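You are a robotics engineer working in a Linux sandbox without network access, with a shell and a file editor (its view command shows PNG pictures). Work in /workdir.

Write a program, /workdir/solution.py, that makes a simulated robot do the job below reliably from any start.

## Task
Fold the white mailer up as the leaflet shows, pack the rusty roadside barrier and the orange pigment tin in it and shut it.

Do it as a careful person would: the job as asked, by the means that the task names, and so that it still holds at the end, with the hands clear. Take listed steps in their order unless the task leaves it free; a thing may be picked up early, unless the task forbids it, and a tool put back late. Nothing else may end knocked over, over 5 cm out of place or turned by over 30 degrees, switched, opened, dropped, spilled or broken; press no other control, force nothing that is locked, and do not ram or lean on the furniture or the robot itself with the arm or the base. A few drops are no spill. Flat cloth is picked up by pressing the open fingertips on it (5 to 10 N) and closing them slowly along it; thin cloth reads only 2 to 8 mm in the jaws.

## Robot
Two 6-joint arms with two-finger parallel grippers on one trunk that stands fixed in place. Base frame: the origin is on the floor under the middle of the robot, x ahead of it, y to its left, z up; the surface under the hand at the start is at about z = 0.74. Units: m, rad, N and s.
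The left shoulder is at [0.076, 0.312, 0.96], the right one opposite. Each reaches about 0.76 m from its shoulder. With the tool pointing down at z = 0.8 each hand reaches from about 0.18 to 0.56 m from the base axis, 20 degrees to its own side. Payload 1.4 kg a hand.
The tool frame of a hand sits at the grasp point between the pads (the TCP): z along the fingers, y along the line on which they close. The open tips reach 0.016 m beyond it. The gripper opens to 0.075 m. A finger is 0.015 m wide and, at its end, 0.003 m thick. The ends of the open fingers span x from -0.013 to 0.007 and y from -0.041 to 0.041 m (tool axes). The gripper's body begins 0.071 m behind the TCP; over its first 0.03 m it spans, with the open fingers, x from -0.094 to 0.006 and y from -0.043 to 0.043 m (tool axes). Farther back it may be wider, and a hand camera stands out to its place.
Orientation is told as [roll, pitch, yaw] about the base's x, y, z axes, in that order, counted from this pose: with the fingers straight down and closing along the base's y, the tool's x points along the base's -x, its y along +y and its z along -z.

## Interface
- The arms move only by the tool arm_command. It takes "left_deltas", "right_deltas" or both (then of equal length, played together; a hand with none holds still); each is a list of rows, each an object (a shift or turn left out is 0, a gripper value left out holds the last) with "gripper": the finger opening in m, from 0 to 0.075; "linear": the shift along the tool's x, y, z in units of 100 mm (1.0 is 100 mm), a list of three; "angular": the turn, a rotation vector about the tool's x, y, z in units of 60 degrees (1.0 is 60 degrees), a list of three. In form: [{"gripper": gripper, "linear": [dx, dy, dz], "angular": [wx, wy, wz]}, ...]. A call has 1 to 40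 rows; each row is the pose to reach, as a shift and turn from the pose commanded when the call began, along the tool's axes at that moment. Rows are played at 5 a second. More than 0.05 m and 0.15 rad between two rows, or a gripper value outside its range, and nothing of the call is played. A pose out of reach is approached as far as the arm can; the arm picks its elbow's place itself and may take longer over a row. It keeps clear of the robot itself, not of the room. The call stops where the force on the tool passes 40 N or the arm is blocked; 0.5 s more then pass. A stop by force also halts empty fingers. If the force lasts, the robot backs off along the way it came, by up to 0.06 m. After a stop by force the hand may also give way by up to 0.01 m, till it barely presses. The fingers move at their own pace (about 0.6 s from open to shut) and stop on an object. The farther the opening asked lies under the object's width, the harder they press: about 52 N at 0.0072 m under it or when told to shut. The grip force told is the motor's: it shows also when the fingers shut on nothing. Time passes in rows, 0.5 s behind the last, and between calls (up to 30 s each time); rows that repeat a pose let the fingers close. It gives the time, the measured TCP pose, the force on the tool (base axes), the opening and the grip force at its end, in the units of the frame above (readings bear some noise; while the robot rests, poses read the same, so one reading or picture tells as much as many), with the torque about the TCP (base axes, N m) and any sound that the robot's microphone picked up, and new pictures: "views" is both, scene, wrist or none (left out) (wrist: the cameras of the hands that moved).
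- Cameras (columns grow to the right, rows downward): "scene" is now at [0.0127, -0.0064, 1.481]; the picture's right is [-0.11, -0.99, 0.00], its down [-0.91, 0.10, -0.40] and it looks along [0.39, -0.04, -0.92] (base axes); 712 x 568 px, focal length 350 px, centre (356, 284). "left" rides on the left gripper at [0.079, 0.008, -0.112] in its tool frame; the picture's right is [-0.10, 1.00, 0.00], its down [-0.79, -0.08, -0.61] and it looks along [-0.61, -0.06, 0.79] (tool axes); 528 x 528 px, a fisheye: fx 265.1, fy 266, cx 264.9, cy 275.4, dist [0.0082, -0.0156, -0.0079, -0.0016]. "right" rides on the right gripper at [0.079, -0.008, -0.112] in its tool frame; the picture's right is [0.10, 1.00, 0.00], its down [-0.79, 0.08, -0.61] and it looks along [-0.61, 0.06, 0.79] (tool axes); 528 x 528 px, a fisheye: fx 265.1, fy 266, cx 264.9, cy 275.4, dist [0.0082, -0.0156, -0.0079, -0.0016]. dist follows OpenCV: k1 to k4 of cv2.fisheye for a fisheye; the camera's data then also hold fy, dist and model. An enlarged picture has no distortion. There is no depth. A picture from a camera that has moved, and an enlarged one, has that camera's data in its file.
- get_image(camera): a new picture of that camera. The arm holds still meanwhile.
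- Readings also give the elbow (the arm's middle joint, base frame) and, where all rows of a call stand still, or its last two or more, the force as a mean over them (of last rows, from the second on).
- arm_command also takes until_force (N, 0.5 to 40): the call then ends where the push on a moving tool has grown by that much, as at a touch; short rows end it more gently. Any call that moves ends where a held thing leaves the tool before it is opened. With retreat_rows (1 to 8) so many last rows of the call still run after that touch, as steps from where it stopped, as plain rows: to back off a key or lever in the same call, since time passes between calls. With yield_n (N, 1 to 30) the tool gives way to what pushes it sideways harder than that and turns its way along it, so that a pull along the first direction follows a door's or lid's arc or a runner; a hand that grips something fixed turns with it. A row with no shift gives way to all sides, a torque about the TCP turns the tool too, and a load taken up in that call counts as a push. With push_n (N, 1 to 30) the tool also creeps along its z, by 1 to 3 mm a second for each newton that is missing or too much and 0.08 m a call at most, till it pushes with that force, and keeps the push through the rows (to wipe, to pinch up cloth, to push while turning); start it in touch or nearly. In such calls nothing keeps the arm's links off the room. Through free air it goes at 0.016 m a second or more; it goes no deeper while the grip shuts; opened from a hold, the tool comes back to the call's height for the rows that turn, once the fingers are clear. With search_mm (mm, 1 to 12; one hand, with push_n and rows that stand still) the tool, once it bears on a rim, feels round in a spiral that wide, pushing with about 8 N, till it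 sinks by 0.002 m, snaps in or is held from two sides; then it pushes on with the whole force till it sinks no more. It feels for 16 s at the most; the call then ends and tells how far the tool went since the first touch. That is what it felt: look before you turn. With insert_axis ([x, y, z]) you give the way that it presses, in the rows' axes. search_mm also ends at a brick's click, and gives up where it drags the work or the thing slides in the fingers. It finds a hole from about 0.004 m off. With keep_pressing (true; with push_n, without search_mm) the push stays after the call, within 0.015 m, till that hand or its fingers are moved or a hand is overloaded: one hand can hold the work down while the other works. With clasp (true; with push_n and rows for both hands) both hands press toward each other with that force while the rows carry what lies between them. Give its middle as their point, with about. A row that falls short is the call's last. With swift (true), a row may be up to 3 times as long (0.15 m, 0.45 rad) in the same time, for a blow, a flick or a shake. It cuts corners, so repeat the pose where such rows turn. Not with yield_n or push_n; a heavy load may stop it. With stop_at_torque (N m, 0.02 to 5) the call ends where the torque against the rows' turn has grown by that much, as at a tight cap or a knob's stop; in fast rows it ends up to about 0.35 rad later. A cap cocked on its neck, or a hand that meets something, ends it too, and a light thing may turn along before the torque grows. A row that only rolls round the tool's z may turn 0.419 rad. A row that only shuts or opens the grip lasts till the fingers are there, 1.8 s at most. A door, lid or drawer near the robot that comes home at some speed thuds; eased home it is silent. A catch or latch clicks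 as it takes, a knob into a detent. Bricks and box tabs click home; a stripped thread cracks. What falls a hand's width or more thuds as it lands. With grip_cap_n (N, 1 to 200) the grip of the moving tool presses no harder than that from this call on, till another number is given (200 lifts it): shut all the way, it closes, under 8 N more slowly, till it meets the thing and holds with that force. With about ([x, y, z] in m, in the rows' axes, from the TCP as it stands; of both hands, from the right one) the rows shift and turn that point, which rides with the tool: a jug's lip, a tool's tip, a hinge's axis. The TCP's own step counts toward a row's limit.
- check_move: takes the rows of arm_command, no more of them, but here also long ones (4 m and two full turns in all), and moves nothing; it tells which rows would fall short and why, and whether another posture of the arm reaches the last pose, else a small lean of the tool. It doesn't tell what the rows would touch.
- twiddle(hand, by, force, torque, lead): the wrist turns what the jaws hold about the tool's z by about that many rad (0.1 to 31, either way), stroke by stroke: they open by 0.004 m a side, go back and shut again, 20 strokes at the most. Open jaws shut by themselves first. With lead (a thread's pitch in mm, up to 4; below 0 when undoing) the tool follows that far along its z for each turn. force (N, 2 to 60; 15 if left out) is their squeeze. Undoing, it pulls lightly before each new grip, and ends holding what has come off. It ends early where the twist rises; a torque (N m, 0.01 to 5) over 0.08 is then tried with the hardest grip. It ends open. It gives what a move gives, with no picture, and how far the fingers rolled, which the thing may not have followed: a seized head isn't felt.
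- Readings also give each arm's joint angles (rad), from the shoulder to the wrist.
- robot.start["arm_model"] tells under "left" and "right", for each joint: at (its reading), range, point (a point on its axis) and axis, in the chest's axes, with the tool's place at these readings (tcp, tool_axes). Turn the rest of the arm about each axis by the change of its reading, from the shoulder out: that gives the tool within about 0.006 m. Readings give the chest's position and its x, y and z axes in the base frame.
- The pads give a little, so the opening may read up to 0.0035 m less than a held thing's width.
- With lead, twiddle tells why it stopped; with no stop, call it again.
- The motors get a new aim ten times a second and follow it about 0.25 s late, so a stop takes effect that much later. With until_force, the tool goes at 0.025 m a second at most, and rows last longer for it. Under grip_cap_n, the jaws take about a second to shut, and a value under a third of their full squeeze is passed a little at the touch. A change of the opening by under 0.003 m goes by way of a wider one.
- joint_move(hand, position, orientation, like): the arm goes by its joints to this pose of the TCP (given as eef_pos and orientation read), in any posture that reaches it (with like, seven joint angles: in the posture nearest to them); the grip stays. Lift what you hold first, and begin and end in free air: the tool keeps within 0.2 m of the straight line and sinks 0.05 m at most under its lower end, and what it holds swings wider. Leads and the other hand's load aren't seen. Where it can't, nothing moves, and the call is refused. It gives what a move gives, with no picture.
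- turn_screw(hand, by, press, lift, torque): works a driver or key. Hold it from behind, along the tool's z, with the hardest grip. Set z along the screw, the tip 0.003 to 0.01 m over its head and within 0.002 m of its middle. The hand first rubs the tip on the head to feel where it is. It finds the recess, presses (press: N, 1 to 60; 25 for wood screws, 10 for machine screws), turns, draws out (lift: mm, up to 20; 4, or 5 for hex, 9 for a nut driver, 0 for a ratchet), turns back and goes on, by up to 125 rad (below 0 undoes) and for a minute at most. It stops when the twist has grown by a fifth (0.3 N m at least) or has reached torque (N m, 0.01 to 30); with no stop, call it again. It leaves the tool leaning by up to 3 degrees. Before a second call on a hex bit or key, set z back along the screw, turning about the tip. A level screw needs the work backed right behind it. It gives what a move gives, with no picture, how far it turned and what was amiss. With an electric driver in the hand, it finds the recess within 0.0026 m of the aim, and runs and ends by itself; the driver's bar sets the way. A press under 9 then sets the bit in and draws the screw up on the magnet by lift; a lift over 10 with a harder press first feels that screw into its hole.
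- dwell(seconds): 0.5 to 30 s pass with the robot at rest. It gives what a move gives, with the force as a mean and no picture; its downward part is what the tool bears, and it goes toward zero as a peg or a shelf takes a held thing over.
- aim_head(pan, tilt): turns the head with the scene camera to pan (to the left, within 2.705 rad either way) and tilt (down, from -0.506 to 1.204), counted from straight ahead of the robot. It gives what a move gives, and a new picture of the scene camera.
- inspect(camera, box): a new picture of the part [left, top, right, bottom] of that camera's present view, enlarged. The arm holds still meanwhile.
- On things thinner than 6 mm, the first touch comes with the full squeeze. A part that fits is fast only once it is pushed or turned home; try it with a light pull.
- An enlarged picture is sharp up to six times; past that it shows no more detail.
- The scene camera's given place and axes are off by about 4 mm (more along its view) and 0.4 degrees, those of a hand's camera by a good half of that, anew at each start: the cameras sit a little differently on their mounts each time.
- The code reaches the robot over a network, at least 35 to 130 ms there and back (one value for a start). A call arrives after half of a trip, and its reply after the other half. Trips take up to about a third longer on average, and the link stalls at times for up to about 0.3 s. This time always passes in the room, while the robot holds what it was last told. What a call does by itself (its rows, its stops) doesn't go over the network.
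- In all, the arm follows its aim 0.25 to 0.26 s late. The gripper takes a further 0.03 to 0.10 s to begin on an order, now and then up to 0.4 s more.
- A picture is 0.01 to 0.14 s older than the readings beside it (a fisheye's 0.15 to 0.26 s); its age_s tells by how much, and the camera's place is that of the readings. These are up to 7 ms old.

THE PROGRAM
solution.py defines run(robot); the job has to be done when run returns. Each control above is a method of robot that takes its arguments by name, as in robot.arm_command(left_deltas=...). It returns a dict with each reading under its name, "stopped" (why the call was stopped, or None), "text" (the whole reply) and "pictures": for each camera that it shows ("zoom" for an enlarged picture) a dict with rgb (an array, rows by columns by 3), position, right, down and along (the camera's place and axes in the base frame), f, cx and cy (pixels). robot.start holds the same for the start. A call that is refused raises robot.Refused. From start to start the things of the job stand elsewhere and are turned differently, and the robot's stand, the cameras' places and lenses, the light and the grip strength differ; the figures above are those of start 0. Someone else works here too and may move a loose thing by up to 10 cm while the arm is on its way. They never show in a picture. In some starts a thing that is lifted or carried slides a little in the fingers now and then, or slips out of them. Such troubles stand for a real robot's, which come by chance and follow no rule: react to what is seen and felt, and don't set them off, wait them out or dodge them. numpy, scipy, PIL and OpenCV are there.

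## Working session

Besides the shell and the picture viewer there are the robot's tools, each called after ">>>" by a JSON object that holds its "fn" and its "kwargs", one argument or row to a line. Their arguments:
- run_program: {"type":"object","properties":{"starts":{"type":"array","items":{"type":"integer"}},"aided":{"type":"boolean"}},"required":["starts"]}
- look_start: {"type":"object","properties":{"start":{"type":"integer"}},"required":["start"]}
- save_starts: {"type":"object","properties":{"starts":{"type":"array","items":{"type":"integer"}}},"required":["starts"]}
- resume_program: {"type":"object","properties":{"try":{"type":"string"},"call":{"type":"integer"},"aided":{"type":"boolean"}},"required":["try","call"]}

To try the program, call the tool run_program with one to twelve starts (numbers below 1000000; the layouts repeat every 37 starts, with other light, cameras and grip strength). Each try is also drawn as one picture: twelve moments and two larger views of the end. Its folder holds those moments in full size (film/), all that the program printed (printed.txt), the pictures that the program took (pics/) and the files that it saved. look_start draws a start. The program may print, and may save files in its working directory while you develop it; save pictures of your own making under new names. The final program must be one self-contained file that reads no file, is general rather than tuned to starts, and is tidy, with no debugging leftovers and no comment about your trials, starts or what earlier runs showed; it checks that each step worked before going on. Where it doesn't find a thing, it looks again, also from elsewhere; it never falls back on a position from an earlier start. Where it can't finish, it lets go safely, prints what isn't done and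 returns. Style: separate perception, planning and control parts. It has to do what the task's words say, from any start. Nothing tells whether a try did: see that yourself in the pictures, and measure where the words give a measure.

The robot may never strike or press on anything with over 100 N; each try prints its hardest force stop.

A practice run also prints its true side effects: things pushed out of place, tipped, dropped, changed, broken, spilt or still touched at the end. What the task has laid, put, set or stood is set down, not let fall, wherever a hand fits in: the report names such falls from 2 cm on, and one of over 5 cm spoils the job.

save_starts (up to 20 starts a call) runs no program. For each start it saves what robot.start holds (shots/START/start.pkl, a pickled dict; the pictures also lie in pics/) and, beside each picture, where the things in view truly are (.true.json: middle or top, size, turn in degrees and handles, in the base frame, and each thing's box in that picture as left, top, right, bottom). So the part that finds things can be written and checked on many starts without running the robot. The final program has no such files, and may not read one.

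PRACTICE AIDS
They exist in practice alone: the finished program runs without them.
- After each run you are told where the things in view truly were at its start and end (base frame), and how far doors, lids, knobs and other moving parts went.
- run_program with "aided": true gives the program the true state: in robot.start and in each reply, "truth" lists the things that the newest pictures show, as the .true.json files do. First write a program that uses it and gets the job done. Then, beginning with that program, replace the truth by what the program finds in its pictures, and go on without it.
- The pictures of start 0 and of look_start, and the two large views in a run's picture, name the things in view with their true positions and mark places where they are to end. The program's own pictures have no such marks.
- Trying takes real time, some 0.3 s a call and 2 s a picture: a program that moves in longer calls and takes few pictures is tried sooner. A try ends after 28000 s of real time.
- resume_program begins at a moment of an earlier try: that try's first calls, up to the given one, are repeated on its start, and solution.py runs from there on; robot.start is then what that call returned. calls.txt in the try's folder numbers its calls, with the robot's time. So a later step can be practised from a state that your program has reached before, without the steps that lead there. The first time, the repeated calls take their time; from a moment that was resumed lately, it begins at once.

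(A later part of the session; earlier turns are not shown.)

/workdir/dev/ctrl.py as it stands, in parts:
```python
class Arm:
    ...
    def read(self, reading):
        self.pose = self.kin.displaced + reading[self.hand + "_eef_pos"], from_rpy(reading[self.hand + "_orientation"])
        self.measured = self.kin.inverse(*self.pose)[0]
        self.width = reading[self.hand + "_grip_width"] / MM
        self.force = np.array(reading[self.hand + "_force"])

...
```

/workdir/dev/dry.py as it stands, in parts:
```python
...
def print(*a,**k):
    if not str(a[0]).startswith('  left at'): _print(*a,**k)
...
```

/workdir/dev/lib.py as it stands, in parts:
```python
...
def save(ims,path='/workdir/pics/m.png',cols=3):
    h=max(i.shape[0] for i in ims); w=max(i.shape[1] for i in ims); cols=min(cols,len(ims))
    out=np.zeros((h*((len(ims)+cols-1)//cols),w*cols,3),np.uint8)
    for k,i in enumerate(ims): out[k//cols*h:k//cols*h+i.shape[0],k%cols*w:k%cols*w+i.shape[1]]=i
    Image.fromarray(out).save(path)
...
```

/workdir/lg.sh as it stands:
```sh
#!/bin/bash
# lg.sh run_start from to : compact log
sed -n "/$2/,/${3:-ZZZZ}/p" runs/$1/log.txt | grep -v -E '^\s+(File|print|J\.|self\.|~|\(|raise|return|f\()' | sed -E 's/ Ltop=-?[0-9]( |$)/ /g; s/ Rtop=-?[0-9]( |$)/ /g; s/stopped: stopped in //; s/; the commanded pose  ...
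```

```bash
cd /workdir; for x in "1 593 597" "5 672 676" "17 641 645" "12 609 613"; do set -- $x; echo "--- $1"; awk -v a="#$2 " -v b="#$3 " 'index($0,a)==1{p=1} index($0,b)==1{p=0} p' runs/067_start$1/texts.txt | grep -E '^#|stopped|heard|left_eef|left_force|left_grip_w|time' | cut -c1-200 | paste -sd' ' | sed 's/#/\n#/g'; done; ls runs/067_start5 | head -20; ls runs/067_start5/film | head -20; ls runs/067_start5/pics | tail -30; cat dev/ctrl.py
```

```text
--- 1

#593 arm_command {'left_deltas': 3} time: 1420.8 left_eef_pos: [0.3321, 0.0318, 0.8464] left_force: [2.1, -2.3, 0.8] left_grip_width: 0.0444 
#594 arm_command {'left_deltas': 25} time: 1426.5 left_eef_pos: [0.3569, 0.0263, 0.9084] left_force: [-1.0, 0.2, -1.6] left_grip_width: 0.0665 
#595 arm_command {'right_deltas': 8} time: 1428.8 left_eef_pos: [0.3569, 0.0263, 0.9085] left_force: [-1.1, 0.8, -1.9] left_grip_width: 0.0665 
#596 get_image {'camera': 'left'}
--- 5

#672 arm_command {'left_deltas': 3} time: 1496.0 left_eef_pos: [0.3773, 0.0158, 0.834] left_force: [1.2, 0.5, 3.5] left_grip_width: 0.0445 
#673 arm_command {'left_deltas': 26} time: 1501.9 left_eef_pos: [0.3986, 0.0158, 0.8987] left_force: [-0.7, 0.4, -1.5] left_grip_width: 0.0657 
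#674 arm_command {'right_deltas': 8} time: 1504.1 left_eef_pos: [0.3988, 0.0151, 0.8996] left_force: [-1.7, 0.3, -1.9] left_grip_width: 0.0659 
#675 get_image {'camera': 'left'}
--- 17

#641 arm_command {'left_deltas': 3} time: 1410.5 left_eef_pos: [0.3585, 0.0093, 0.8467] left_force: [0.8, 0.1, 3.4] left_grip_width: 0.0446 
#642 arm_command {'left_deltas': 26} time: 1416.8 left_eef_pos: [0.3844, 0.0088, 0.9073] left_force: [-0.7, 0.0, -1.0] left_grip_width: 0.0655 
#643 arm_command {'right_deltas': 8} time: 1419.0 left_eef_pos: [0.3844, 0.0088, 0.9074] left_force: [-1.8, 0.5, -0.8] left_grip_width: 0.0655 
#644 get_image {'camera': 'left'}
--- 12

#609 arm_command {'left_deltas': 3} time: 1371.6 left_eef_pos: [0.3253, 0.0358, 0.832] left_force: [0.1, -1.7, 3.4] left_grip_width: 0.0444 
#610 arm_command {'left_deltas': 25} time: 1377.2 left_eef_pos: [0.3449, 0.0294, 0.9024] left_force: [-1.7, 0.2, -1.7] left_grip_width: 0.066 
#611 arm_command {'right_deltas': 8} time: 1379.3 left_eef_pos: [0.3452, 0.0295, 0.9027] left_force: [0.0, -0.9, -0.9] left_grip_width: 0.066 
#612 get_image {'camera': 'left'}
calls.txt
cp_aside.pkl
cp_cal.pkl
cp_edges.pkl
cp_ends.pkl
cp_front.pkl
cp_left.pkl
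cp_pack.pkl
cp_right.pkl
cp_sur.pkl
cp_wings.pkl
film
film.png
log.txt
look039.pkl
look075.pkl
look085.pkl
look088.pkl
look098.pkl
look101.pkl
00_0s.png
01_60s.png
02_104s.png
03_214s.png
04_348s.png
05_549s.png
06_757s.png
07_941s.png
08_1164s.png
09_1426s.png
10_1550s.png
11_1583s.png
770_zoom.json
770_zoom.png
771_scene.json
771_scene.png
772_zoom.json
772_zoom.png
773_zoom.json
773_zoom.png
774_zoom.json
774_zoom.png
775_zoom.json
775_zoom.png
776_zoom.json
776_zoom.png
777_zoom.json
777_zoom.png
778_scene.json
778_scene.png
779_zoom.json
779_zoom.png
780_zoom.json
780_zoom.png
781_zoom.json
781_zoom.png
782_zoom.json
782_zoom.png
783_zoom.json
783_zoom.png
784_zoom.json
784_zoom.png


class Arm:
    """What is known of one arm: its errors, its last command and the true angles that this aims at."""

    def __init__(self, hand, reading):
        self.hand, self.kin = hand, Kinematics(hand)
        self.trim, self.drag, self.torque, self.shift = np.zeros(6), np.zeros(6), np.zeros(6), np.zeros(3)
        self.read(reading)
        self.aim, self.target, self.opening, self.adrift = self.pose, self.angles(), min(self.width, OPEN), True

    def read(self, reading):
        self.pose = self.kin.displaced + reading[self.hand + "_eef_pos"], from_rpy(reading[self.hand + "_orientation"])
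        self.measured = self.kin.inverse(*self.pose)[0]
        self.width = reading[self.hand + "_grip_width"] / MM
        self.force = np.array(reading[self.hand + "_force"])

    def correct(self, offsets, displaced):
        """Takes on new figures for the joints' offsets and for how far the whole arm stands from where it reads."""
        kin, change = self.kin, displaced - self.kin.displaced
        self.pose, self.aim = ((p + change, R) for p, R in (self.pose, self.aim))
        self.target, kin.base = self.target + offsets - kin.offsets, kin.base + change
        kin.offsets, kin.displaced = offsets, displaced

    def angles(self):
        return self.measured + self.kin.offsets + self.kin.sag(self.measured) - self.kin.FLEX * self.torque

    def place(self, tip=(0, 0, 0)):
        p, R = self.kin.forward(self.angles())[:2]
        return p + self.shift + R @ tip * MM

    def lag(self):
        """How far the hand is from where it was to go."""
        return np.linalg.norm(self.kin.forward(self.target)[0] + self.shift - self.place())

    def command(self, q, torque):
        """The pose to ask for, so that the arm comes to rest at q under this load."""
        self.drag = np.clip(self.drag + (q - self.target) / 0.002, -1, 1)
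        self.target, self.torque = q, torque
        return self.kin.forward(self.kin.asked(q, torque) + self.kin.FRICTION * self.drag + self.trim)[:2]

    def goal(self, step):
        q = self.kin.inverse(step.p - self.shift, step.R)[0]
        return q, self.kin.load(q, step.tip, step.push, step.moment)[0], step.opening, step.speed


def bridged(rows):
    """The rows after the first, with more between those that lie too far apart to be played."""
    dense = []
    for (p0, R0, _), (p1, R1, opening) in zip(rows[:-1], rows[1:]):
        turn = rotvec(R1 @ R0.T)
        count = 1 + int(max(np.linalg.norm(p1 - p0) / 0.048, np.linalg.norm(turn) / 0.145))
        dense += [(p0 + share * (p1 - p0), cv2.Rodrigues(share * turn)[0] @ R0, opening)
                  for share in np.arange(1, count + 1) / count]
    return dense


class Hands:
    """Plays steps on the arms."""

    def __init__(self, robot):
        self.robot, self.reply, self.clicks = robot, robot.start, 0
        self.arms = {hand: Arm(hand, robot.start) for hand in HANDS}

    def __getitem__(self, hand):
        return self.arms[hand]

    def play(self, hand, rows, **options):
        """Rows are (position, axes, opening). Tells whether all of them ran."""
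        arm = self[hand]
        rows = bridged([(*arm.aim, arm.opening)] + rows)
        for first in range(0, len(rows), 40):
            part, (p0, R0) = rows[first:first + 40], arm.aim
            options[hand + "_deltas"] = [{"gripper": float(opening * MM), "linear": (R0.T @ (p - p0) * 10).tolist(),
                                          "angular": (rotvec(R0.T @ R) * 3 / np.pi).tolist()} for p, R, opening in part]
            self.reply = self.robot.arm_command(**options)
            self.clicks += self.reply["text"].count("click")
            for each in self.arms.values():
                each.read(self.reply)
            *arm.aim, arm.opening = part[-1]
            if self.reply["stopped"] or "out of reach" in self.reply["text"]:
                arm.torque = np.zeros(6)
                arm.aim, arm.target, arm.adrift = arm.pose, arm.angles(), True
                return False
        return True

    def run(self, hand, goals, **options):
        """Goals are (angles, torques, opening, speed)."""
        arm, rows = self[hand], []
        for q, torque, opening, speed in goals:
            ends = np.array([arm.target + arm.torque / arm.kin.STIFFNESS, q + torque / arm.kin.STIFFNESS])
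            p, R = arm.kin.forward(np.linspace(*ends, 9))[:2]
            shift = 8 * np.linalg.norm(np.diff(p, axis=0), axis=1).max()
            turn = 8 * np.linalg.norm(rotvec(R[1:] @ R[:-1].transpose(0, 2, 1)), axis=1).max()
            count = max(1, int(np.ceil(max(shift / (0.2 * speed), turn / min(0.1, 2 * speed)))))
            legs = zip(np.linspace(arm.target, q, count + 1)[1:], np.linspace(arm.torque, torque, count + 1)[1:])
            rows += [(*arm.command(*leg), opening) for leg in legs]
        return self.play(hand, rows, **options)

    def follow(self, hand, steps, **options):
        return self.run(hand, [self[hand].goal(step) for step in steps], **options)

    def insist(self, hand, steps, together=False, **options):
        """Follows steps that may well be stopped on the way, each to its end, and with less force each time."""
        arm = self[hand]
        if together and self.follow(hand, steps, **options):
            return
        first = np.argmin([np.linalg.norm(step.p - arm.place()) for step in steps]) if together else 0
        for step in steps[first:]:
            q, torque, *rest = arm.goal(step)
            any(self.run(hand, [(q, torque * share, *rest)], **options) for share in (1, 0.92, 0.8))

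    def steer(self, hand, steps, within=0.016):
        """Follows steps in contact, and adds what one falls short by to the next; gives how many were reached."""
        arm = self[hand]
        for reached, step in enumerate(steps):
            done = self.follow(hand, [step])
            tell(JJ, hand, "steer")
            if not done or arm.lag() > within:
                return reached
            arm.trim = np.clip(arm.trim + 0.7 * (arm.target - arm.angles()), -arm.kin.TRIM, arm.kin.TRIM)
        return len(steps)

    def travel(self, hand, way, opening):
        """Goes through free air by these joint angles."""
        arm = self[hand]
        arm.trim = np.zeros(6)
        done = self.run(hand, [(q, np.zeros(6), opening, 0.16) for q in way + way[-1:]])
        if done and (arm.adrift or np.abs(arm.angles() - arm.target).max() > 0.03):
            arm.aim, arm.adrift = arm.kin.forward(arm.measured + arm.kin.FRICTION * arm.drag)[:2], False
            arm.target = arm.angles()
            done = self.run(hand, [(way[-1], np.zeros(6), opening, 0.16)])
        return done

    def settle(self, hand, within=0.001):
        """Works off what the joints' friction leaves of the last move in free air."""
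        arm = self[hand]
        for _ in range(3):
            miss = arm.target - arm.angles()
            if arm.lag() < within:
                break
            off = np.abs(miss) > 0.0012
            arm.trim = arm.trim + 0.8 * np.clip(miss, -0.02, 0.02) * off
            arm.drag = np.where(off, np.clip(arm.drag + 1.2 * np.sign(miss), -1, 1), arm.drag)
            self.play(hand, [(*arm.command(arm.target, arm.torque), arm.opening)])

    def anchor(self, hand, step):
        """Takes a hand that has made contact to be where this step has it."""
        arm = self[hand]
        arm.shift = arm.shift + step.p + step.R @ step.tip - arm.place(step.tip / MM)

    def squeeze(self, hand, opening, force=200):
        """Moves the fingers alone and gives the width that they come to."""
        self.play(hand, [(*self[hand].aim, opening)] * 2, grip_cap_n=force)
        return self[hand].width

    def dwell(self, seconds):
        self.robot.dwell(seconds=seconds)
```

```bash
cd /workdir; python3 - <<'E'
from PIL import Image
import numpy as np
ims=[]
for s,n in ((1,597),(10,695),(5,676),(17,645),(11,675),(12,613)):
    im=Image.open(f'runs/067_start{s}/ov{n:03}.jpg'); ims.append(im.resize((im.width*330//im.height,330)))
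W=max(i.width for i in ims)
out=Image.new('RGB',(W*2,330*3))
for k,i in enumerate(ims): out.paste(i,(k%2*W,k//2*330))
out.save('pics/m.png'); print(out.size)
E
```

```text
(1440, 990)
```

View /workdir/pics/m.png

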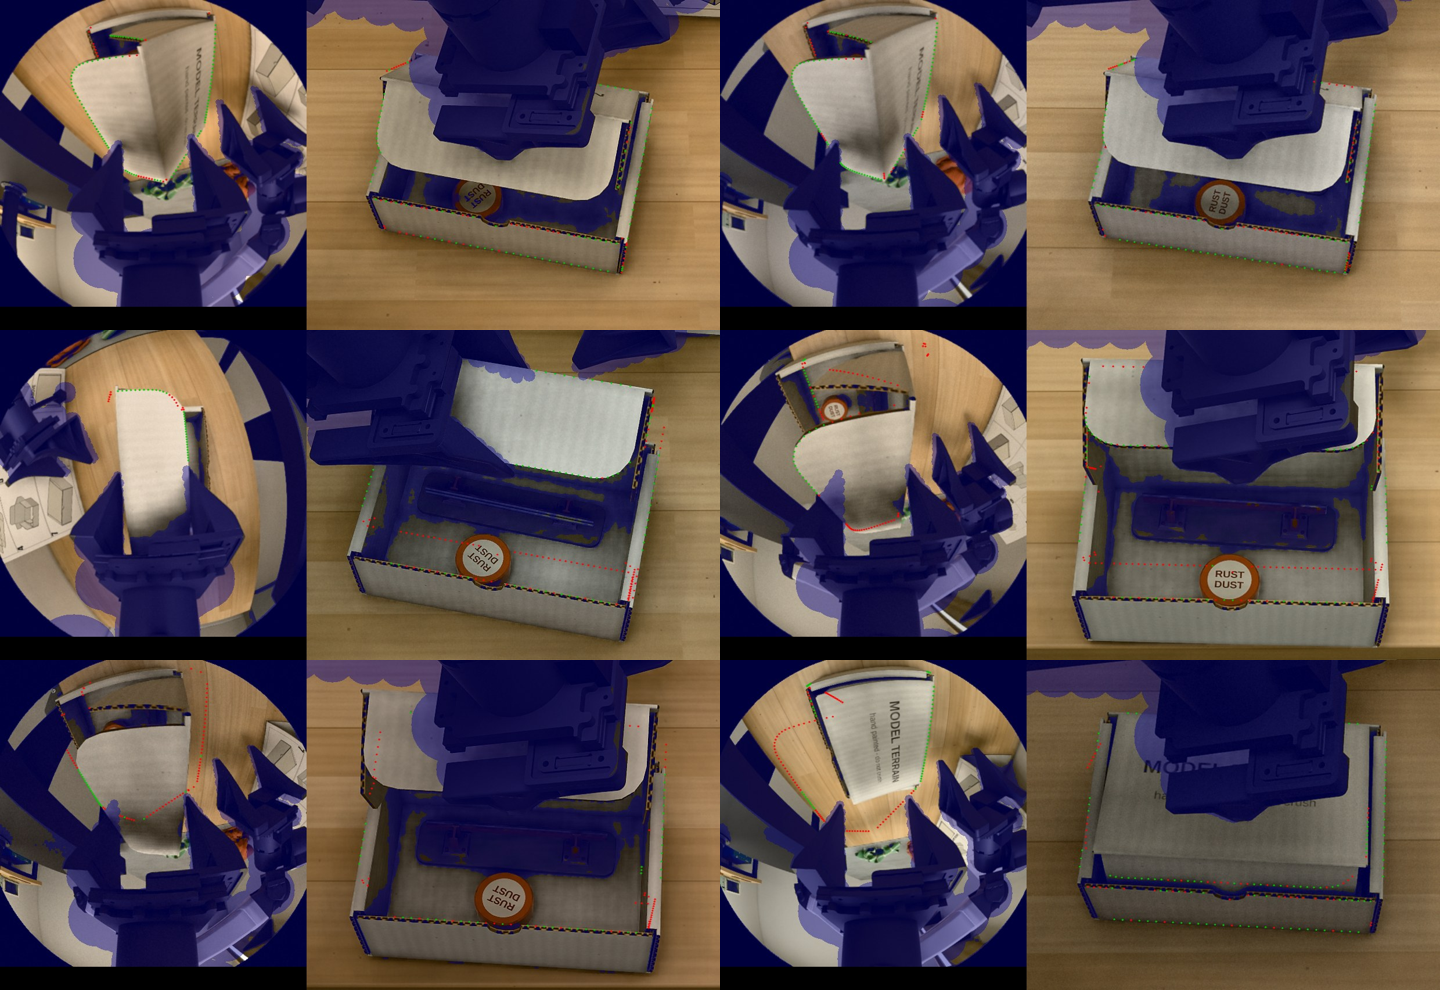

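```bash
cd /workdir; W=200 ./lg.sh 067_start7 '>> front' | head -40; echo; head -3 runs/067_start7/log.txt | cut -c1-250; head -3 runs/067_start16/log.txt | cut -c1-250; W=200 ./lg.sh 067_start16 '>> front' | grep -E 'plan|look' | head -16
```

```text
>> front
plan(1) the front L 1.6 along=52 out=33 pitch=-6 flip=0
[276] look 401/502 front=32 back=36 Lbe=76 Linner=46 Rbe=75 Rinner=42 @395,275,-14 | true:  391,269,-14
[278] gripped L tip[50, -70, 35] err[-2, 6, 4] w=2.2 F[3, -2, 0] | front=59 Lbe=76 Rinner=41 @395,280,-15
[280] led L tip[-31, -135, 33] err[-1, 8, 5] w=2.2 F[-2, 1, 4] | front=52 Rwall=2 @377,235,-60 z3 tilt2
[283] look 408/437 front=49 back=35 Lbe=76 Linner=46 Rbe=75 Rinner=42 @380,240,-60 | true:  377,234,-60
plan(2) the floor R 7.5 x=152 y=-3 lean_x=32 lean_y=-25 roll=180
[287] look 672/731 front=48 back=35 Lbe=75 Linner=45 Rbe=74 Rinner=43 @380,240,-60 | true:  377,234,-60
[288] pinned R tip[152, -2, 2] err[0, -3, -2] w=0.0 F[0, -5, 19] | front=48 Rwall=-0 @377,234,-60
plan(1) the front wall L 0.0 along=3 out=47 pitch=0 flip=1
[291] look 430/459 front=48 back=35 Lbe=76 Linner=46 Rbe=75 Rinner=42 @381,241,-60 | true:  377,234,-60
[294] upright L tip[23, -63, 51] err[-3, 0, 2] w=2.5 F[-3, -4, 2] | front=87 @377,234,-60
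[295] pressed L tip[22, -6, 24] err[-3, -10, 19] w=28.6 F[-2, -3, 28] | front=145 Lfe=-16 Rfe=-17 @380,236,-61
[297] pressed L tip[24, 3, 24] err[-2, -2, 18] w=29.4 F[-1, -3, 27] | front=150 back=35 Lfe=-31 Rfe=-31 @384,238,-62
[299] pressed L tip[28, 11, 19] err[2, 5, 14] w=28.3 F[-2, -3, 24] | front=158 Lfe=-60 Rfe=-60 @385,238,-62
[306] look 441/480 front=95 back=34 Lfe=-40 Lbe=75 Linner=45 Rfe=-40 Rbe=76 Rinner=42 @388,244,-62 | true:  385,238,-62
plan(34) the left front ear R 477.6 along=6 out=35 pitch=110 flip=-1
!! STUCK no hand can get at the left front ear
!! ASTRAY File "solution.py", line 2045, in set_out
[313] look 444/489 front=95 back=35 Lfe=-41 Lbe=76 Linner=46 Rfe=-39 Rbe=73 Rinner=40 @389,245,-62 | true:  385,238,-62
plan(1) the front L 0.0 along=-1 out=29 pitch=-0 flip=0
[320] look 457/515 front=95 back=35 Lfe=-40 Lbe=76 Linner=45 Rfe=-40 Rbe=74 Rinner=42 @388,245,-62 | true:  385,238,-62
[322] gripped L tip[-5, -59, 28] err[-3, 0, -2] w=2.0 F[-2, 0, 2] | front=95 Lfe=-40 Rfe=-40 @385,239,-62
[323] led L tip[8, -76, 29] err[-2, 3, -1] w=2.0 F[-2, -1, 1] |  @376,223,-60
[326] look 439/500 front=93 back=34 Lfe=-40 Lbe=75 Linner=45 Rfe=-40 Rbe=76 Rinner=43 @379,230,-60 | true:  376,223,-60
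plan(32) the left front ear R 436.4 along=5 out=30 pitch=108 flip=-1
!! STUCK no hand can get at the left front ear
!! ASTRAY File "solution.py", line 2045, in set_out
[332] look 449/490 front=93 back=35 Lfe=-40 Lbe=75 Linner=45 Rfe=-40 Rbe=74 Rinner=42 @380,229,-60 | true:  376,223,-60
plan(1) the front L 0.0 along=-1 out=24 pitch=-0 flip=0
[339] look 446/501 front=93 back=34 Lfe=-40 Lbe=76 Linner=45 Rfe=-40 Rbe=76 Rinner=42 @379,229,-60 | true:  376,223,-60
[341] gripped L tip[-3, -60, 25] err[-2, 0, -1] w=2.0 F[0, 1, 2] | front=93 @377,223,-60
[342] led L tip[-43, -30, 26] err[-2, 0, 0] w=2.0 F[-1, -2, 0] |  @387,260,-70
[345] look 557/607 front=92 back=34 Lfe=-40 Lbe=75 Linner=45 Rfe=-40 Rbe=74 Rinner=43 @391,268,-70 | true:  387,260,-70
plan(32) the left front ear L 147.0 along=-5 out=28 pitch=82 flip=-1
!! STUCK no hand can get at the left front ear
!! ASTRAY File "solution.py", line 2045, in set_out
[351] look 451/492 front=92 back=34 Lfe=-41 Lbe=76 Linner=48 Rfe=-39 Rbe=73 Rinner=39 @390,268,-70 | true: Linner=44 387,260,-70
plan(1) the front L 0.0 along=-0 out=31 pitch=1 flip=0
[358] look 577/631 front=92 back=35 Lfe=-40 Lbe=76 Linner=46 Rfe=-40 Rbe=74 Rinner=42 @390,267,-70 | true:  387,260,-70

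>> sur
[ 0.2    0.75  -0.28   0.625]  @300,375,-84 {'next table': ([0.6, -0.61, 0.74], 0), 'leaflet': ([0.646, -0.054, 0.849], -2)}
== sur call 5 t=9 real=15 cpu=1
>> sur
[ 0.17   0.735 -0.33   0.57 ]  @310,290,-60 {'next table': ([0.6, -0.66, 0.74], 0), 'leaflet': ([0.662, -0.072, 0.849], -1)}
== sur call 5 t=9 real=14 cpu=1
plan(7) the front L 1.7 along=52 out=26 pitch=-2 flip=0
[260] look 393/460 front=46 back=36 Lbe=76 Linner=45 Rbe=75 Rinner=42 @392,274,-17 | true:  394,269,-16
[266] look 391/420 front=49 back=35 Lbe=76 Linner=46 Rbe=75 Rinner=43 @339,206,-47 | true:  344,200,-47
plan(6) the right inner R 0.3 along=-12 out=28 pitch=22 flip=0
[270] look 686/726 front=48 back=35 Lbe=75 Linner=46 Rbe=74 Rinner=42 @341,206,-47 | true:  344,200,-47
[276] look 720/742 front=48 back=34 Lbe=75 Linner=46 Rbe=74 Rinner=47 @339,127,-65 | true:  342,122,-65
plan(2) the floor R 3.5 x=151 y=-7 lean_x=32 lean_y=-15 roll=175
[279] look 738/771 front=48 back=34 Lbe=75 Linner=46 Rbe=74 Rinner=47 @338,127,-65 | true:  342,122,-65
plan(1) the front wall L 0.0 along=2 out=47 pitch=-0 flip=0
[283] look 379/409 front=49 back=34 Lbe=76 Linner=46 Rbe=75 Rinner=46 @338,128,-65 | true:  342,122,-65
[298] look 437/484 front=96 back=34 Lfe=-41 Lbe=75 Linner=46 Rfe=-40 Rbe=76 Rinner=46 @343,130,-66 | true:  347,124,-66
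plan(34) the left front ear R 321.7 along=-0 out=28 pitch=106 flip=-1
[304] look 452/485 front=95 back=34 Lfe=-41 Lbe=75 Linner=46 Rfe=-41 Rbe=74 Rinner=47 @344,130,-66 | true:  347,124,-66
plan(1) the front L 0.0 along=1 out=26 pitch=0 flip=0
[311] look 424/483 front=95 back=34 Lfe=-41 Lbe=75 Linner=46 Rfe=-40 Rbe=76 Rinner=47 @343,130,-66 | true:  347,124,-66
[317] look 447/499 front=94 back=34 Lfe=-41 Lbe=75 Linner=46 Rfe=-41 Rbe=77 Rinner=47 @375,228,-60 | true:  378,221,-59
```

```bash
cd /workdir; W=175 ./lg.sh 067_start3 '>> right' '>> left' | sed -E 's/ (Lfe|Lbe|Lwall|Ltop|Linner)=-?[0-9]+//g' | grep -v -E 'o5|o13|narrow' | head -90
```

```text
>> right
plan(2) the floor L 1.2 x=38 y=28 lean_x=-19 lean_y=12 roll=130
[341] look 604/668 front=91 back=32 Rfe=79 Rbe=74 Rinner=45 @393,122,-77 | true:  387,119,-77
[342] pinned L tip[-39, 27, 1] err[-4, -3, -1] w=0.0 F[0, 1, 20] | Rfe=79 @387,119,-77
plan(1) the right inner R 0.7 along=-17 out=32 pitch=32 flip=1
[345] look 566/668 front=91 back=31 Rfe=78 Rbe=74 Rinner=44 @391,122,-77 | true:  387,119,-77
[347] gripped R tip[191, -17, 28] err[2, 0, 0] w=2.0 F[3, -2, 0] | Rinner=52 @387,119,-77
[348] led R tip[154, -16, 84] err[3, 1, 0] w=2.0 F[-2, 3, -1] | front=86 Rfe=81 Rwall=40 Rinner=48 @387,119,-77
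[351] look 553/634 front=85 back=32 Rfe=78 Rbe=75 Rwall=34 Rinner=49 @392,122,-77 | true: Rinner=45 387,119,-77
plan(2) the left back ear L 0.4 along=9 out=25 pitch=43 flip=-1
[356] look 652/708 front=85 back=31 Rfe=78 Rbe=75 Rwall=34 Rinner=48 @393,122,-77 | true:  387,119,-77
[358] gripped L tip[-99, 69, 38] err[-4, 0, 2] w=2.0 F[-2, -3, 0] | Rfe=79 Rwall=35 Rinner=45 @383,123,-76 z6 tilt5
[359] led L tip[-56, 71, 37] err[-9, 3, 4] w=2.0 F[1, 4, 11] | back=64 @409,91,-81
[361] look 480/559 front=85 back=64 Rfe=78 Rbe=75 Rwall=32 Rinner=48 @415,92,-81 | true:  409,91,-81
plan(1) the right roll R 3.9 along=14 pitch=41 tilt=56
[364] look 491/626 front=85 back=63 Rfe=78 Rbe=75 Rwall=33 Rinner=47 @414,96,-81 | true:  409,91,-81
[366] up R tip[97, 18, 77] err[-1, 1, 2] w=59.7 F[1, 4, -3] | Rfe=88 Rbe=85 Rwall=81 Rinner=64 @407,92,-81
[367] risen L tip[-94, 37, 32] err[-2, 0, 6] w=2.0 F[0, 1, 12] | back=85 Rbe=88 @407,92,-81
[368] over R tip[87, 16, 44] err[-2, -1, -2] w=27.1 F[0, 2, 4] | Rfe=90 Rbe=90 Rwall=90 Rtop=10 Rinner=137 @407,92,-82
[370] down R tip[86, 20, 24] err[-1, 4, 11] w=27.4 F[5, -7, 14] | Rtop=25 Rinner=132 @407,92,-82
[372] close R tip[95, 21, 24] err[1, 6, 11] w=12.5 F[0, -1, 7] | Rtop=50 Rinner=124 @407,93,-82
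[376] pressed R tip[91, 19, 17] err[-2, 3, 8] w=14.9 F[1, -3, 25] | Rtop=71 Rinner=103 @407,93,-82
[383] pressed R tip[94, 19, 17] err[-1, 3, 7] w=10.2 F[2, -4, 25] |  @407,93,-82
[390] pressed R tip[90, 17, 16] err[-2, 2, 7] w=14.9 F[2, -1, 26] | Rtop=71 Rinner=103 @407,93,-82
[397] pressed R tip[93, 18, 16] err[-2, 3, 7] w=10.6 F[2, -3, 27] |  @407,93,-82
[404] pressed R tip[90, 19, 17] err[-2, 3, 7] w=14.9 F[2, -3, 25] | Rinner=104 @407,93,-82
[411] pressed R tip[93, 20, 18] err[-2, 4, 8] w=10.2 F[1, -2, 24] | Rinner=110 @407,94,-82
[417] left R tip[92, -12, 104] err[0, 3, 0] w=35.0 F[4, -2, -2] | Rfe=82 Rbe=84 Rwall=51 Rtop=40 Rinner=75 @406,94,-82
[419] look 292/370 front=84 back=87 Rfe=90 Rbe=90 Rwall=90 Rtop=90 Rinner=90 @412,97,-82 | true: Rfe=82 Rbe=84 Rwall=51 Rtop=40 Rinner=75 406,94,-82
[419] look 325/427 front=83 back=86 Rfe=82 Rbe=82 Rwall=49 Rinner=61 @412,97,-82 | true: Rtop=40 Rinner=75 406,94,-82
[419] look 352/411 front=83 back=86 Rfe=82 Rbe=82 Rwall=51 Rtop=28 Rinner=87 @412,98,-82 | true: Rtop=40 Rinner=75 406,94,-82
[422] look 532/577 front=84 back=38 Rfe=82 Rbe=79 Rwall=49 Rtop=28 Rinner=85 @417,95,-81 | true: Rtop=36 Rinner=65 412,92,-81
plan(2) the left back ear L 0.4 along=9 out=25 pitch=44 flip=-1
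[426] look 622/681 front=84 back=37 Rfe=82 Rbe=76 Rwall=48 Rtop=28 Rinner=73 @417,95,-81 | true: Rinner=65 412,92,-81
[428] gripped L tip[-97, 65, 37] err[-2, 0, 1] w=2.0 F[-2, -4, 0] | back=38 Rbe=76 Rwall=48 Rtop=36 Rinner=65 @413,95,-80
[429] led L tip[-90, 42, 33] err[-8, -2, 0] w=2.0 F[2, 5, 8] | back=68 @406,90,-81
[431] look 437/537 front=84 back=68 Rfe=82 Rbe=75 Rwall=48 Rtop=28 Rinner=73 @412,91,-81 | true:  406,90,-81
plan(1) the right roll R 3.6 along=14 pitch=40 tilt=56
[434] look 510/594 front=84 back=68 Rfe=82 Rbe=75 Rwall=47 Rtop=28 Rinner=73 @411,95,-82 | true: Rtop=36 Rinner=65 406,90,-81
[436] up R tip[97, 18, 66] err[2, 1, -1] w=60.4 F[2, -1, -1] | Rfe=87 Rbe=82 Rwall=73 @406,90,-81
[437] risen L tip[-95, 35, 28] err[-3, -2, 2] w=2.0 F[1, 4, 8] | Rbe=88 @405,90,-81
[438] over R tip[90, 8, 34] err[1, -9, -11] w=24.8 F[0, 0, 4] | back=89 Rfe=89 Rwall=89 Rtop=54 Rinner=106 @403,91,-82
[440] down R tip[89, 8, 19] err[3, -7, 7] w=27.1 F[1, -5, 14] | Rbe=90 Rtop=86 Rinner=77 @403,91,-82
[442] close R tip[93, 9, 20] err[-1, -6, 8] w=18.2 F[0, -4, 14] | Rtop=75 Rinner=95 @403,91,-81
[446] pressed R tip[91, 9, 13] err[-2, -6, 4] w=16.5 F[5, -6, 29] | Rinner=100 @404,92,-81
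[453] pressed R tip[90, 13, 15] err[-2, -2, 6] w=15.8 F[2, -5, 28] | Rinner=100 @404,92,-81
[460] pressed R tip[91, 14, 15] err[-2, -2, 6] w=15.2 F[2, -5, 28] | Rinner=104 @404,92,-81
[467] pressed R tip[90, 14, 14] err[-2, -1, 5] w=15.8 F[5, -5, 28] | Rtop=72 Rinner=101 @404,93,-81
[474] pressed R tip[91, 14, 13] err[-1, -1, 4] w=15.2 F[0, -4, 29] | Rtop=71 Rinner=103 @404,93,-81
[481] pressed R tip[90, 16, 16] err[-3, 1, 6] w=15.2 F[3, -3, 28] |  @404,93,-81
[487] left R tip[93, -15, 102] err[1, 2, 0] w=35.0 F[2, 1, -1] | Rfe=83 Rbe=87 Rwall=51 Rtop=43 Rinner=73 @404,94,-81
[489] look 270/348 front=84 back=87 Rfe=90 Rbe=90 Rwall=90 Rtop=90 Rinner=90 @409,96,-81 | true: Rfe=83 Rwall=51 Rtop=43 Rinner=73 404,94,-81
[489] look 300/393 front=84 back=90 Rfe=82 Rbe=82 Rwall=50 Rinner=63 @410,96,-81 | true: Rbe=87 Rtop=43 Rinner=73 404,94,-81
[489] look 321/387 front=83 back=90 Rfe=82 Rbe=82 Rwall=52 Rtop=28 Rinner=87 @410,97,-81 | true: Rbe=87 Rtop=43 Rinner=73 404,94,-81
[492] look 506/559 front=84 back=45 Rfe=82 Rbe=79 Rwall=50 Rtop=28 Rinner=85 @415,95,-82 | true: Rtop=38 Rinner=64 409,92,-82
plan(2) the left back ear L 0.1 along=5 out=35 pitch=51 flip=-0
[496] look 610/678 front=84 back=44 Rfe=82 Rbe=76 Rwall=47 Rtop=28 Rinner=74 @414,95,-82 | true:  409,92,-82
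[498] gripped L tip[-98, 58, 48] err[-2, 1, 2] w=2.0 F[-1, -2, 1] | back=45 Rbe=76 Rwall=48 Rtop=38 Rinner=64 @412,95,-81
[499] led L tip[-88, 38, 42] err[-6, 0, 1] w=2.0 F[3, 6, 5] | back=68 @410,87,-81
[501] look 471/557 front=84 back=67 Rfe=82 Rbe=76 Rwall=48 Rtop=28 Rinner=72 @415,90,-81 | true:  410,87,-81
plan(1) the right roll R 3.8 along=14 pitch=40 tilt=56
[504] look 505/592 front=84 back=68 Rfe=82 Rbe=76 Rwall=47 Rtop=28 Rinner=73 @415,92,-81 | true: Rtop=38 Rinner=64 409,87,-81
[506] up R tip[96, 18, 66] err[1, 0, -1] w=59.7 F[2, 1, -2] | Rfe=87 Rbe=82 Rwall=73 @409,88,-81
[507] risen L tip[-94, 26, 32] err[0, -1, 2] w=2.0 F[1, 3, 10] | Rbe=88 @409,88,-81
[508] over R tip[89, 8, 33] err[0, -9, -12] w=26.4 F[-3, 3, 1] | back=89 Rfe=89 Rwall=89 Rtop=60 Rinner=100 @407,89,-82
[510] down R tip[89, 8, 18] err[3, -7, 6] w=26.4 F[4, -8, 17] | Rbe=90 Rwall=90 Rtop=87 Rinner=77 @408,89,-82
[512] close R tip[92, 8, 19] err[-1, -7, 7] w=19.5 F[3, -5, 17] | Rtop=78 Rinner=91 @408,89,-82
[516] pressed R tip[90, 6, 12] err[-2, -9, 3] w=18.2 F[4, -5, 30] | Rtop=75 Rinner=95 @408,89,-82
[523] pressed R tip[91, 6, 12] err[-1, -8, 3] w=15.8 F[5, -7, 30] |  @408,89,-81
[530] pressed R tip[91, 11, 14] err[-2, -4, 5] w=15.8 F[3, -4, 28] | Rtop=70 Rinner=103 @408,90,-81
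[537] pressed R tip[90, 13, 15] err[-2, -2, 5] w=15.8 F[2, -4, 28] | Rinner=102 @408,90,-81
[544] pressed R tip[90, 14, 15] err[-2, -1, 5] w=15.2 F[2, -3, 28] | Rinner=104 @408,91,-81
[551] pressed R tip[90, 15, 15] err[-3, 0, 6] w=15.2 F[3, -5, 27] |  @408,91,-81
[557] left R tip[93, -16, 104] err[1, 2, 1] w=35.0 F[1, 2, -4] | Rfe=83 Rbe=87 Rwall=51 Rtop=44 Rinner=72 @408,91,-81
[559] look 265/354 front=84 back=87 Rfe=90 Rbe=90 Rwall=90 Rtop=90 Rinner=90 @414,94,-81 | true: Rfe=83 Rwall=51 Rtop=44 Rinner=72 408,91,-81
[559] look 301/404 front=84 back=91 Rfe=82 Rbe=82 Rwall=50 Rinner=61 @414,94,-81 | true: Rbe=87 Rtop=44 Rinner=72 408,91,-81
[559] look 317/396 front=84 back=90 Rfe=82 Rbe=82 Rwall=52 Rtop=28 Rinner=87 @414,95,-81 | true: Rbe=87 Rtop=44 Rinner=72 408,91,-81
[562] look 531/581 front=84 back=46 Rfe=82 Rbe=77 Rwall=49 Rtop=28 Rinner=85 @415,94,-82 | true: Rtop=39 Rinner=63 410,91,-82
plan(2) the left back ear L 0.1 along=3 out=38 pitch=53 flip=-0
[566] look 609/680 front=84 back=45 Rfe=82 Rbe=76 Rwall=47 Rtop=28 Rinner=74 @415,94,-82 | true:  410,91,-82
[568] gripped L tip[-99, 54, 52] err[-3, 0, 2] w=2.0 F[-2, -4, 0] | back=46 Rbe=76 Rwall=48 Rtop=39 Rinner=63 @412,94,-80
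[569] led L tip[-89, 34, 44] err[-6, -2, 1] w=2.0 F[1, 4, 7] | back=69 @410,87,-81
[571] look 466/582 front=84 back=68 Rfe=82 Rbe=76 Rwall=48 Rtop=28 Rinner=73 @416,89,-81 | true:  410,87,-81
plan(1) the right roll R 3.9 along=15 pitch=40 tilt=56
[574] look 476/592 front=84 back=69 Rfe=82 Rbe=75 Rwall=47 Rtop=28 Rinner=74 @415,92,-81 | true: Rtop=39 Rinner=63 410,87,-81
[576] up R tip[97, 18, 66] err[3, 1, -1] w=60.1 F[2, -4, 2] | Rfe=87 Rbe=82 Rwall=72 @410,87,-81
[577] risen L tip[-95, 22, 33] err[-2, -2, 1] w=2.0 F[1, 5, 6] | Rbe=88 @410,87,-81
[578] over R tip[89, 7, 31] err[0, -9, -14] w=27.1 F[0, -1, 0] | back=89 Rfe=89 Rwall=89 Rtop=60 Rinner=100 @408,88,-82
[580] down R tip[90, 8, 19] err[3, -7, 6] w=27.4 F[3, -7, 17] | Rtop=89 Rinner=76 @408,88,-81
[582] close R tip[93, 9, 20] err[-1, -6, 8] w=19.1 F[5, -8, 15] | Rtop=78 Rinner=91 @409,89,-81
```

```bash
cd /workdir; python3 - <<'E'
import re
for s in (1,3,5,6,10,11,12,14,17,18):
    L=open(f'runs/067_start{s}/log.txt').read().split('>> right')[1].split('>> pack')[0].split('\n')
    st={}; out=''
    for l in L:
        m=re.match(r'\s+\[(\d+)\] (up|risen|over|down|close|narrow|pressed|o5|o13|left) ([LR]) tip\[(.*?)\] err\[(.*?)\] w=([\d.]+) F\[(.*?)\] \|(.*)@',l)
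        if 'click' in l: out+=' CLICK'
        if 'stopped' in l and 'other arm' not in l: out+=' STOP'
        if not m: continue
        for k,v in re.findall(r'(\w+)=(-?\d+)',m[8]): st[k]=v
        h=m[3]; tag=m[2]
        if tag=='up': out+=f'\n{s}{h} '
        if tag in('up','risen','o13'): continue
        out+=f" {tag[0]}{float(m[6]):.0f}:{st.get(h+'top')}/{st.get(h+'inner')}"
        if tag=='pressed' and 'P' not in out.split('\n')[-1]: out+=f" P[{m[4].replace(' ','')}|{m[5].replace(' ','')}|{m[7].replace(' ','')}]"
    print('\n'.join(x[:250] for x in out.split('\n')),end='')
E
echo; W=175 ./lg.sh 067_start3 '>> wings' | sed -E 's/ (Lfe|Lbe|Lwall|Ltop|Linner|Rfe|Rbe|Rwall|Rtop|Rinner|front)=[0-9]+//g' | tail -32
```

```text
1R  STOP o27:21/126 d28:34/124 c13:50/124 n8:56/124 p14:69/105 o10:69/110 n9:69/111 CLICK p9:80/100 o9:80/100 n9:82/98 p15:88/92 o9:88/92 l28:90/90
1L  o27:10/138 d27:26/132 c14:46/126 n8:56/123 p15:71/104 P[-92,18,17|0,3,7|-1,-3,26] o10:69/110 n9:69/110 CLICK p10:84/96 o9:84/96 n9:86/95 p15:89/91 o9:89/91 l28:89/89
3R  o27:10/137 d27:25/132 c12:50/124 n9:58/122 p15:71/103 P[91,19,17|-2,3,8|1,-3,25] o11:69/109 n9:69/111 p10:69/111 o9:69/111 n9:69/111 p15:71/103 o12:69/106 n9:69/111 p11:69/111 o9:69/111 n9:69/111 p15:69/104 o13:69/104 n9:69/111 p10:69/110 o9:72/1
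3R  o25:54/106 d27:86/77 c18:75/95 n15:71/102 p16:71/100 P[91,9,13|-2,-6,4|5,-6,29] o16:71/100 n14:71/105 p16:71/100 o16:71/100 n9:70/111 p15:70/104 o14:70/104 n14:70/104 p16:72/101 o16:72/101 n9:69/111 p15:71/103 o14:71/103 n14:71/103 p15:71/103 o14
3R  o26:60/100 d26:87/77 c20:78/91 n19:78/91 p18:75/95 P[90,6,12|-2,-9,3|4,-5,30] o18:75/95 n16:71/101 p16:71/101 o15:71/101 n11:69/109 p16:70/103 o14:70/103 n14:70/103 p16:70/102 o15:70/102 n9:70/110 p15:70/104 o14:70/104 n14:70/104 p15:70/104 o14:7
3R  o27:60/100 d27:89/76 c19:78/91 n19:78/91 p18:74/96 P[91,7,13|-2,-8,3|3,-7,31] o18:74/96 n16:72/101 p16:72/101 o16:72/101 n10:69/110 p15:69/108 o11:69/108 n9:69/110 CLICK p10:87/93 o9:87/93 n9:90/90 p15:90/90 o9:90/90 l28:90/88
3L  o27:9/138 d27:24/134 c14:48/126 n9:56/123 p14:70/105 P[-95,17,13|-2,1,4|-2,-4,28] o13:70/105 n9:70/111 CLICK p10:85/95 o9:85/95 n9:87/93 p15:90/91 o9:90/91 l28:90/89
5R  o27:9/139 d27:22/135 c13:50/124 n8:57/123 p14:71/104 P[95,19,18|2,4,8|1,-4,28] o10:69/110 n9:69/111 CLICK p10:83/97 o9:83/97 n9:89/91 p15:89/91 o9:91/90 l28:91/90
5L  o28:8/139 STOP d27:27/132 c13:50/125 n9:58/122 p15:71/104 o13:69/107 n14:69/105 p15:69/105 o14:69/105 n9:69/110 p15:69/104 o13:69/104 n11:69/109 p10:69/109 o9:71/109 n9:71/111 p15:71/104 o12:69/106 n9:69/111 p11:69/109 o10:69/109 l35:39/76
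5L  o26:53/106 d27:84/82 c15:71/103 n9:71/110 p15:71/108 P[-97,10,15|-4,-5,6|-2,-9,32] o10:69/110 CLICK n9:91/89 p10:91/89 o9:91/89 l28:91/89
6R  o26:9/138 d26:27/132 c13:46/127 n9:56/124 p15:71/104 P[96,17,17|3,1,8|2,-5,28] o10:69/110 n9:69/111 CLICK p10:83/97 o9:83/97 n9:89/91 p15:89/91 o9:91/89 l28:91/89
6L  o26:10/139 d28:27/132 c12:56/120 n8:59/120 p15:71/104 P[-92,14,14|0,-1,4|-2,-5,29] o12:69/107 n10:69/110 CLICK p10:84/96 o9:87/94 n9:89/92 p15:91/90 o9:91/90 l28:91/90
10R  o27:12/128 d27:30/125 c13:48/125 n9:54/125 p15:66/108 P[94,26,19|2,10,10|2,-1,23] o9:70/110 n9:72/107 p11:69/109 o10:69/109 n9:69/111 p15:72/103 o13:69/106 n9:69/111 p11:69/109 o9:75/105 CLICK n9:81/99 p15:85/95 o9:89/92 l28:90/90
10L  o26:9/138 STOP d27:27/132 c13:50/125 n9:57/122 p15:71/104 o12:69/108 n9:69/111 p11:69/111 o9:69/111 n9:69/111 p15:71/104 o13:71/104 n9:71/111 p12:71/108 o10:69/110 n9:69/110 p15:71/104 o13:71/106 n9:69/111 CLICK p10:88/92 o9:90/90 l28:90/90
11R  o26:12/132 d27:32/126 c13:50/123 n8:57/123 p17:74/97 P[91,21,19|-1,5,9|3,-4,27] o16:74/97 n14:71/104 p16:71/104 o14:71/104 n9:71/111 p15:71/103 o12:69/107 n9:72/107 CLICK p10:81/99 o9:81/99 n9:85/95 p15:89/91 o9:91/90 l28:91/90
11L  o26:9/139 d27:26/132 c11:51/125 n8:57/122 p14:71/104 P[-96,16,19|-3,1,9|-3,-5,30] o11:69/108 n9:69/111 p11:69/111 o9:69/111 n9:69/111 p15:71/103 o13:71/105 STOP n9:69/111 p11:69/109 o9:67/113 n9:70/111 p15:70/103 o13:70/105 n9:70/111 CLICK p10:8
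12R  o27:10/135 d27:29/129 c13:48/125 n8:57/123 p14:69/105 P[97,19,18|4,4,8|1,-2,24] o10:69/110 n9:69/112 p10:79/100 CLICK o9:81/100 n9:88/92 p15:88/92 o9:91/90 l28:91/90
12L  o25:9/136 d28:23/134 c13:49/126 n9:57/122 p15:70/104 P[-94,15,15|-1,0,5|-3,-5,27] o12:70/107 n9:70/111 p11:70/111 o9:75/106 CLICK n9:90/91 p15:90/91 o9:90/91 l28:92/89
14R  o27:11/132 d27:30/127 STOP c13:52/123 n8:57/123 p15:66/109 o9:70/109 n9:70/109 p11:70/109 o10:70/109 n9:70/109 p15:70/103 o13:70/105 n9:70/108 p11:70/108 o9:70/108 n9:70/110 p15:70/103 o13:70/106 n9:70/111 p11:70/109 o9:70/109 CLICK l28:80/99
14L  o30:8/134 d28:26/131 c14:46/126 n9:56/123 p15:71/103 P[-94,19,15|-1,3,5|-1,-5,26] o12:69/108 n9:69/111 CLICK p10:80/100 o9:80/100 n9:80/98 p15:84/96 o9:88/93 l28:88/93
17R  o26:12/131 d28:32/125 c13:50/125 n9:55/125 p15:64/109 P[95,23,22|3,7,12|3,-3,26] o9:69/111 n9:69/111 p10:69/111 STOP o9:69/111 n9:68/111 p15:72/102 o13:70/105 n10:70/110 p10:70/110 o9:74/106 n9:72/108 CLICK p15:85/96 o9:89/92 n9:90/90 p10:90/90 
17L  STOP o43:5/58 d46:7/80 c46:7/80 n46:7/80 l68:2/48
17L  o27:-2/32 d27:-2/32 c12:-2/32 n6:-2/32 STOP STOP STOP p15:-2/32 o6:-2/32 n5:-2/32 l27:-2/32
17L  o26:9/138 d27:26/132 c13:52/123 n9:57/123 p15:71/104 P[-92,18,16|1,2,6|-1,-2,27] o12:69/108 n9:69/111 CLICK p10:83/98 o9:83/98 n9:84/96 p15:89/91 o9:89/91 l28:89/89
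18R  o27:9/138 d27:22/135 c13:46/127 n9:57/123 p15:71/104 P[95,19,16|2,3,6|2,-2,27] o10:68/110 n9:68/111 p11:68/111 o9:75/106 CLICK n9:86/94 p15:91/89 o9:91/89 l28:91/89
18L  o27:10/138 d27:25/133 c13:49/126 n9:57/123 p15:71/104 P[-94,16,16|-1,1,7|-1,-4,29] o13:69/106 n9:69/111 CLICK p10:91/89 o9:91/89 n9:91/89 p15:91/89 o9:91/89 l28:91/89
[759] led R tip[106, 53, 144] err[3, -1, -3] w=2.0 F[1, -4, 2] | Rwing=52 @369,29,-89
[762] look 422/487 back=86 Lwing=46 Rwing=45 @376,31,-89 | true:  369,29,-89
plan(2) the front R 0.0 along=16 out=38 lean=35 flip=-1
[765] look 334/420 back=86 Lwing=46 Rwing=45 @374,33,-90 | true:  369,29,-89
[766] pinned R tip[13, -64, 38] err[-3, -1, -2] w=2.3 F[0, 1, 9] | Rwing=46 @369,28,-90
plan(1) the left wing L 0.0 along=-25 pitch=25 flip=0
[769] look 301/375 back=87 Lwing=46 Rwing=46 @376,29,-90 | true:  369,28,-91
[771] close L tip[-66, 77, 144] err[-12, 5, 0] w=5.0 F[-6, -2, 1] | Lwing=172 @370,25,-92
[775] look 277/360 back=87 lid=-4 Lwing=90 Rwing=46 @378,27,-92 | true:  370,25,-92
plan(2) the front L 0.0 along=15 out=34 lean=35 flip=0
[780] look 330/423 back=87 lid=-4 Lwing=88 Rwing=47 @377,26,-92 | true:  370,25,-92
[781] pinned L tip[-15, -63, 34] err[0, 0, -1] w=2.0 F[-2, -2, 9] | Lwing=90 @371,26,-91 z1 tilt1
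plan(1) the right wing R 0.1 along=-0 pitch=16 flip=1
[784] look 224/300 back=87 Lwing=88 Rwing=46 @376,28,-91 | true:  371,26,-91 z1 tilt
[786] close R tip[69, 81, 116] err[16, 12, -3] w=0.0 F[7, -5, 2] | lid=-4 Rwing=94 @374,37,-86
[790] look 221/296 back=88 lid=4 Lwing=88 Rwing=50 @378,36,-87 | true: 372,
plan(1) the right wing R 0.2 along=-1 pitch=15 flip=0
[793] look 203/284 back=88 lid=4 Lwing=88 Rwing=50 @378,35,-87 | true: 372,
[795] close R tip[73, 73, 115] err[20, 13, -5] w=0.0 F[11, -7, 4] | back=88 Rwing=102 @373,41,-85
[799] look 129/316 back=87 Lwing=88 Rwing=99 @380,42,-84 | true: Rwing=54 373,41,-85
!! ASTRAY File "solution.py", line 1973, in look
[810] look 226/257 back=86 Lwing=89 Rwing=53 @379,35,-89 | true:  371,34,-89
plan(2) the front L 0.0 along=15 out=29 lean=35 flip=1
[813] look 305/411 back=87 lid=-4 Lwing=89 Rwing=54 @378,34,-89 | true:  371,34,-89
[814] pinned L tip[-16, -60, 30] err[-1, 3, 0] w=2.3 F[0, 3, 9] | back=84 lid=-1 Rwing=54 @374,35,-88 z2 tilt1
plan(1) the right wing R 0.1 along=-6 pitch=16 flip=0
[817] look 222/311 back=87 Lwing=88 Rwing=53 @379,36,-88 | true:  374,35,-88 z2 tilt
[819] close R tip[71, 81, 122] err[17, 11, -3] w=0.0 F[8, -3, 3] | lid=-5 Rwing=95 @374,43,-84
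[823] look 243/300 back=88 Lwing=88 Rwing=54 @380,43,-84 | true: 373,42,-84
Traceback (most recent call last):
sol.Stuck: the right wing doesn't stay square
```

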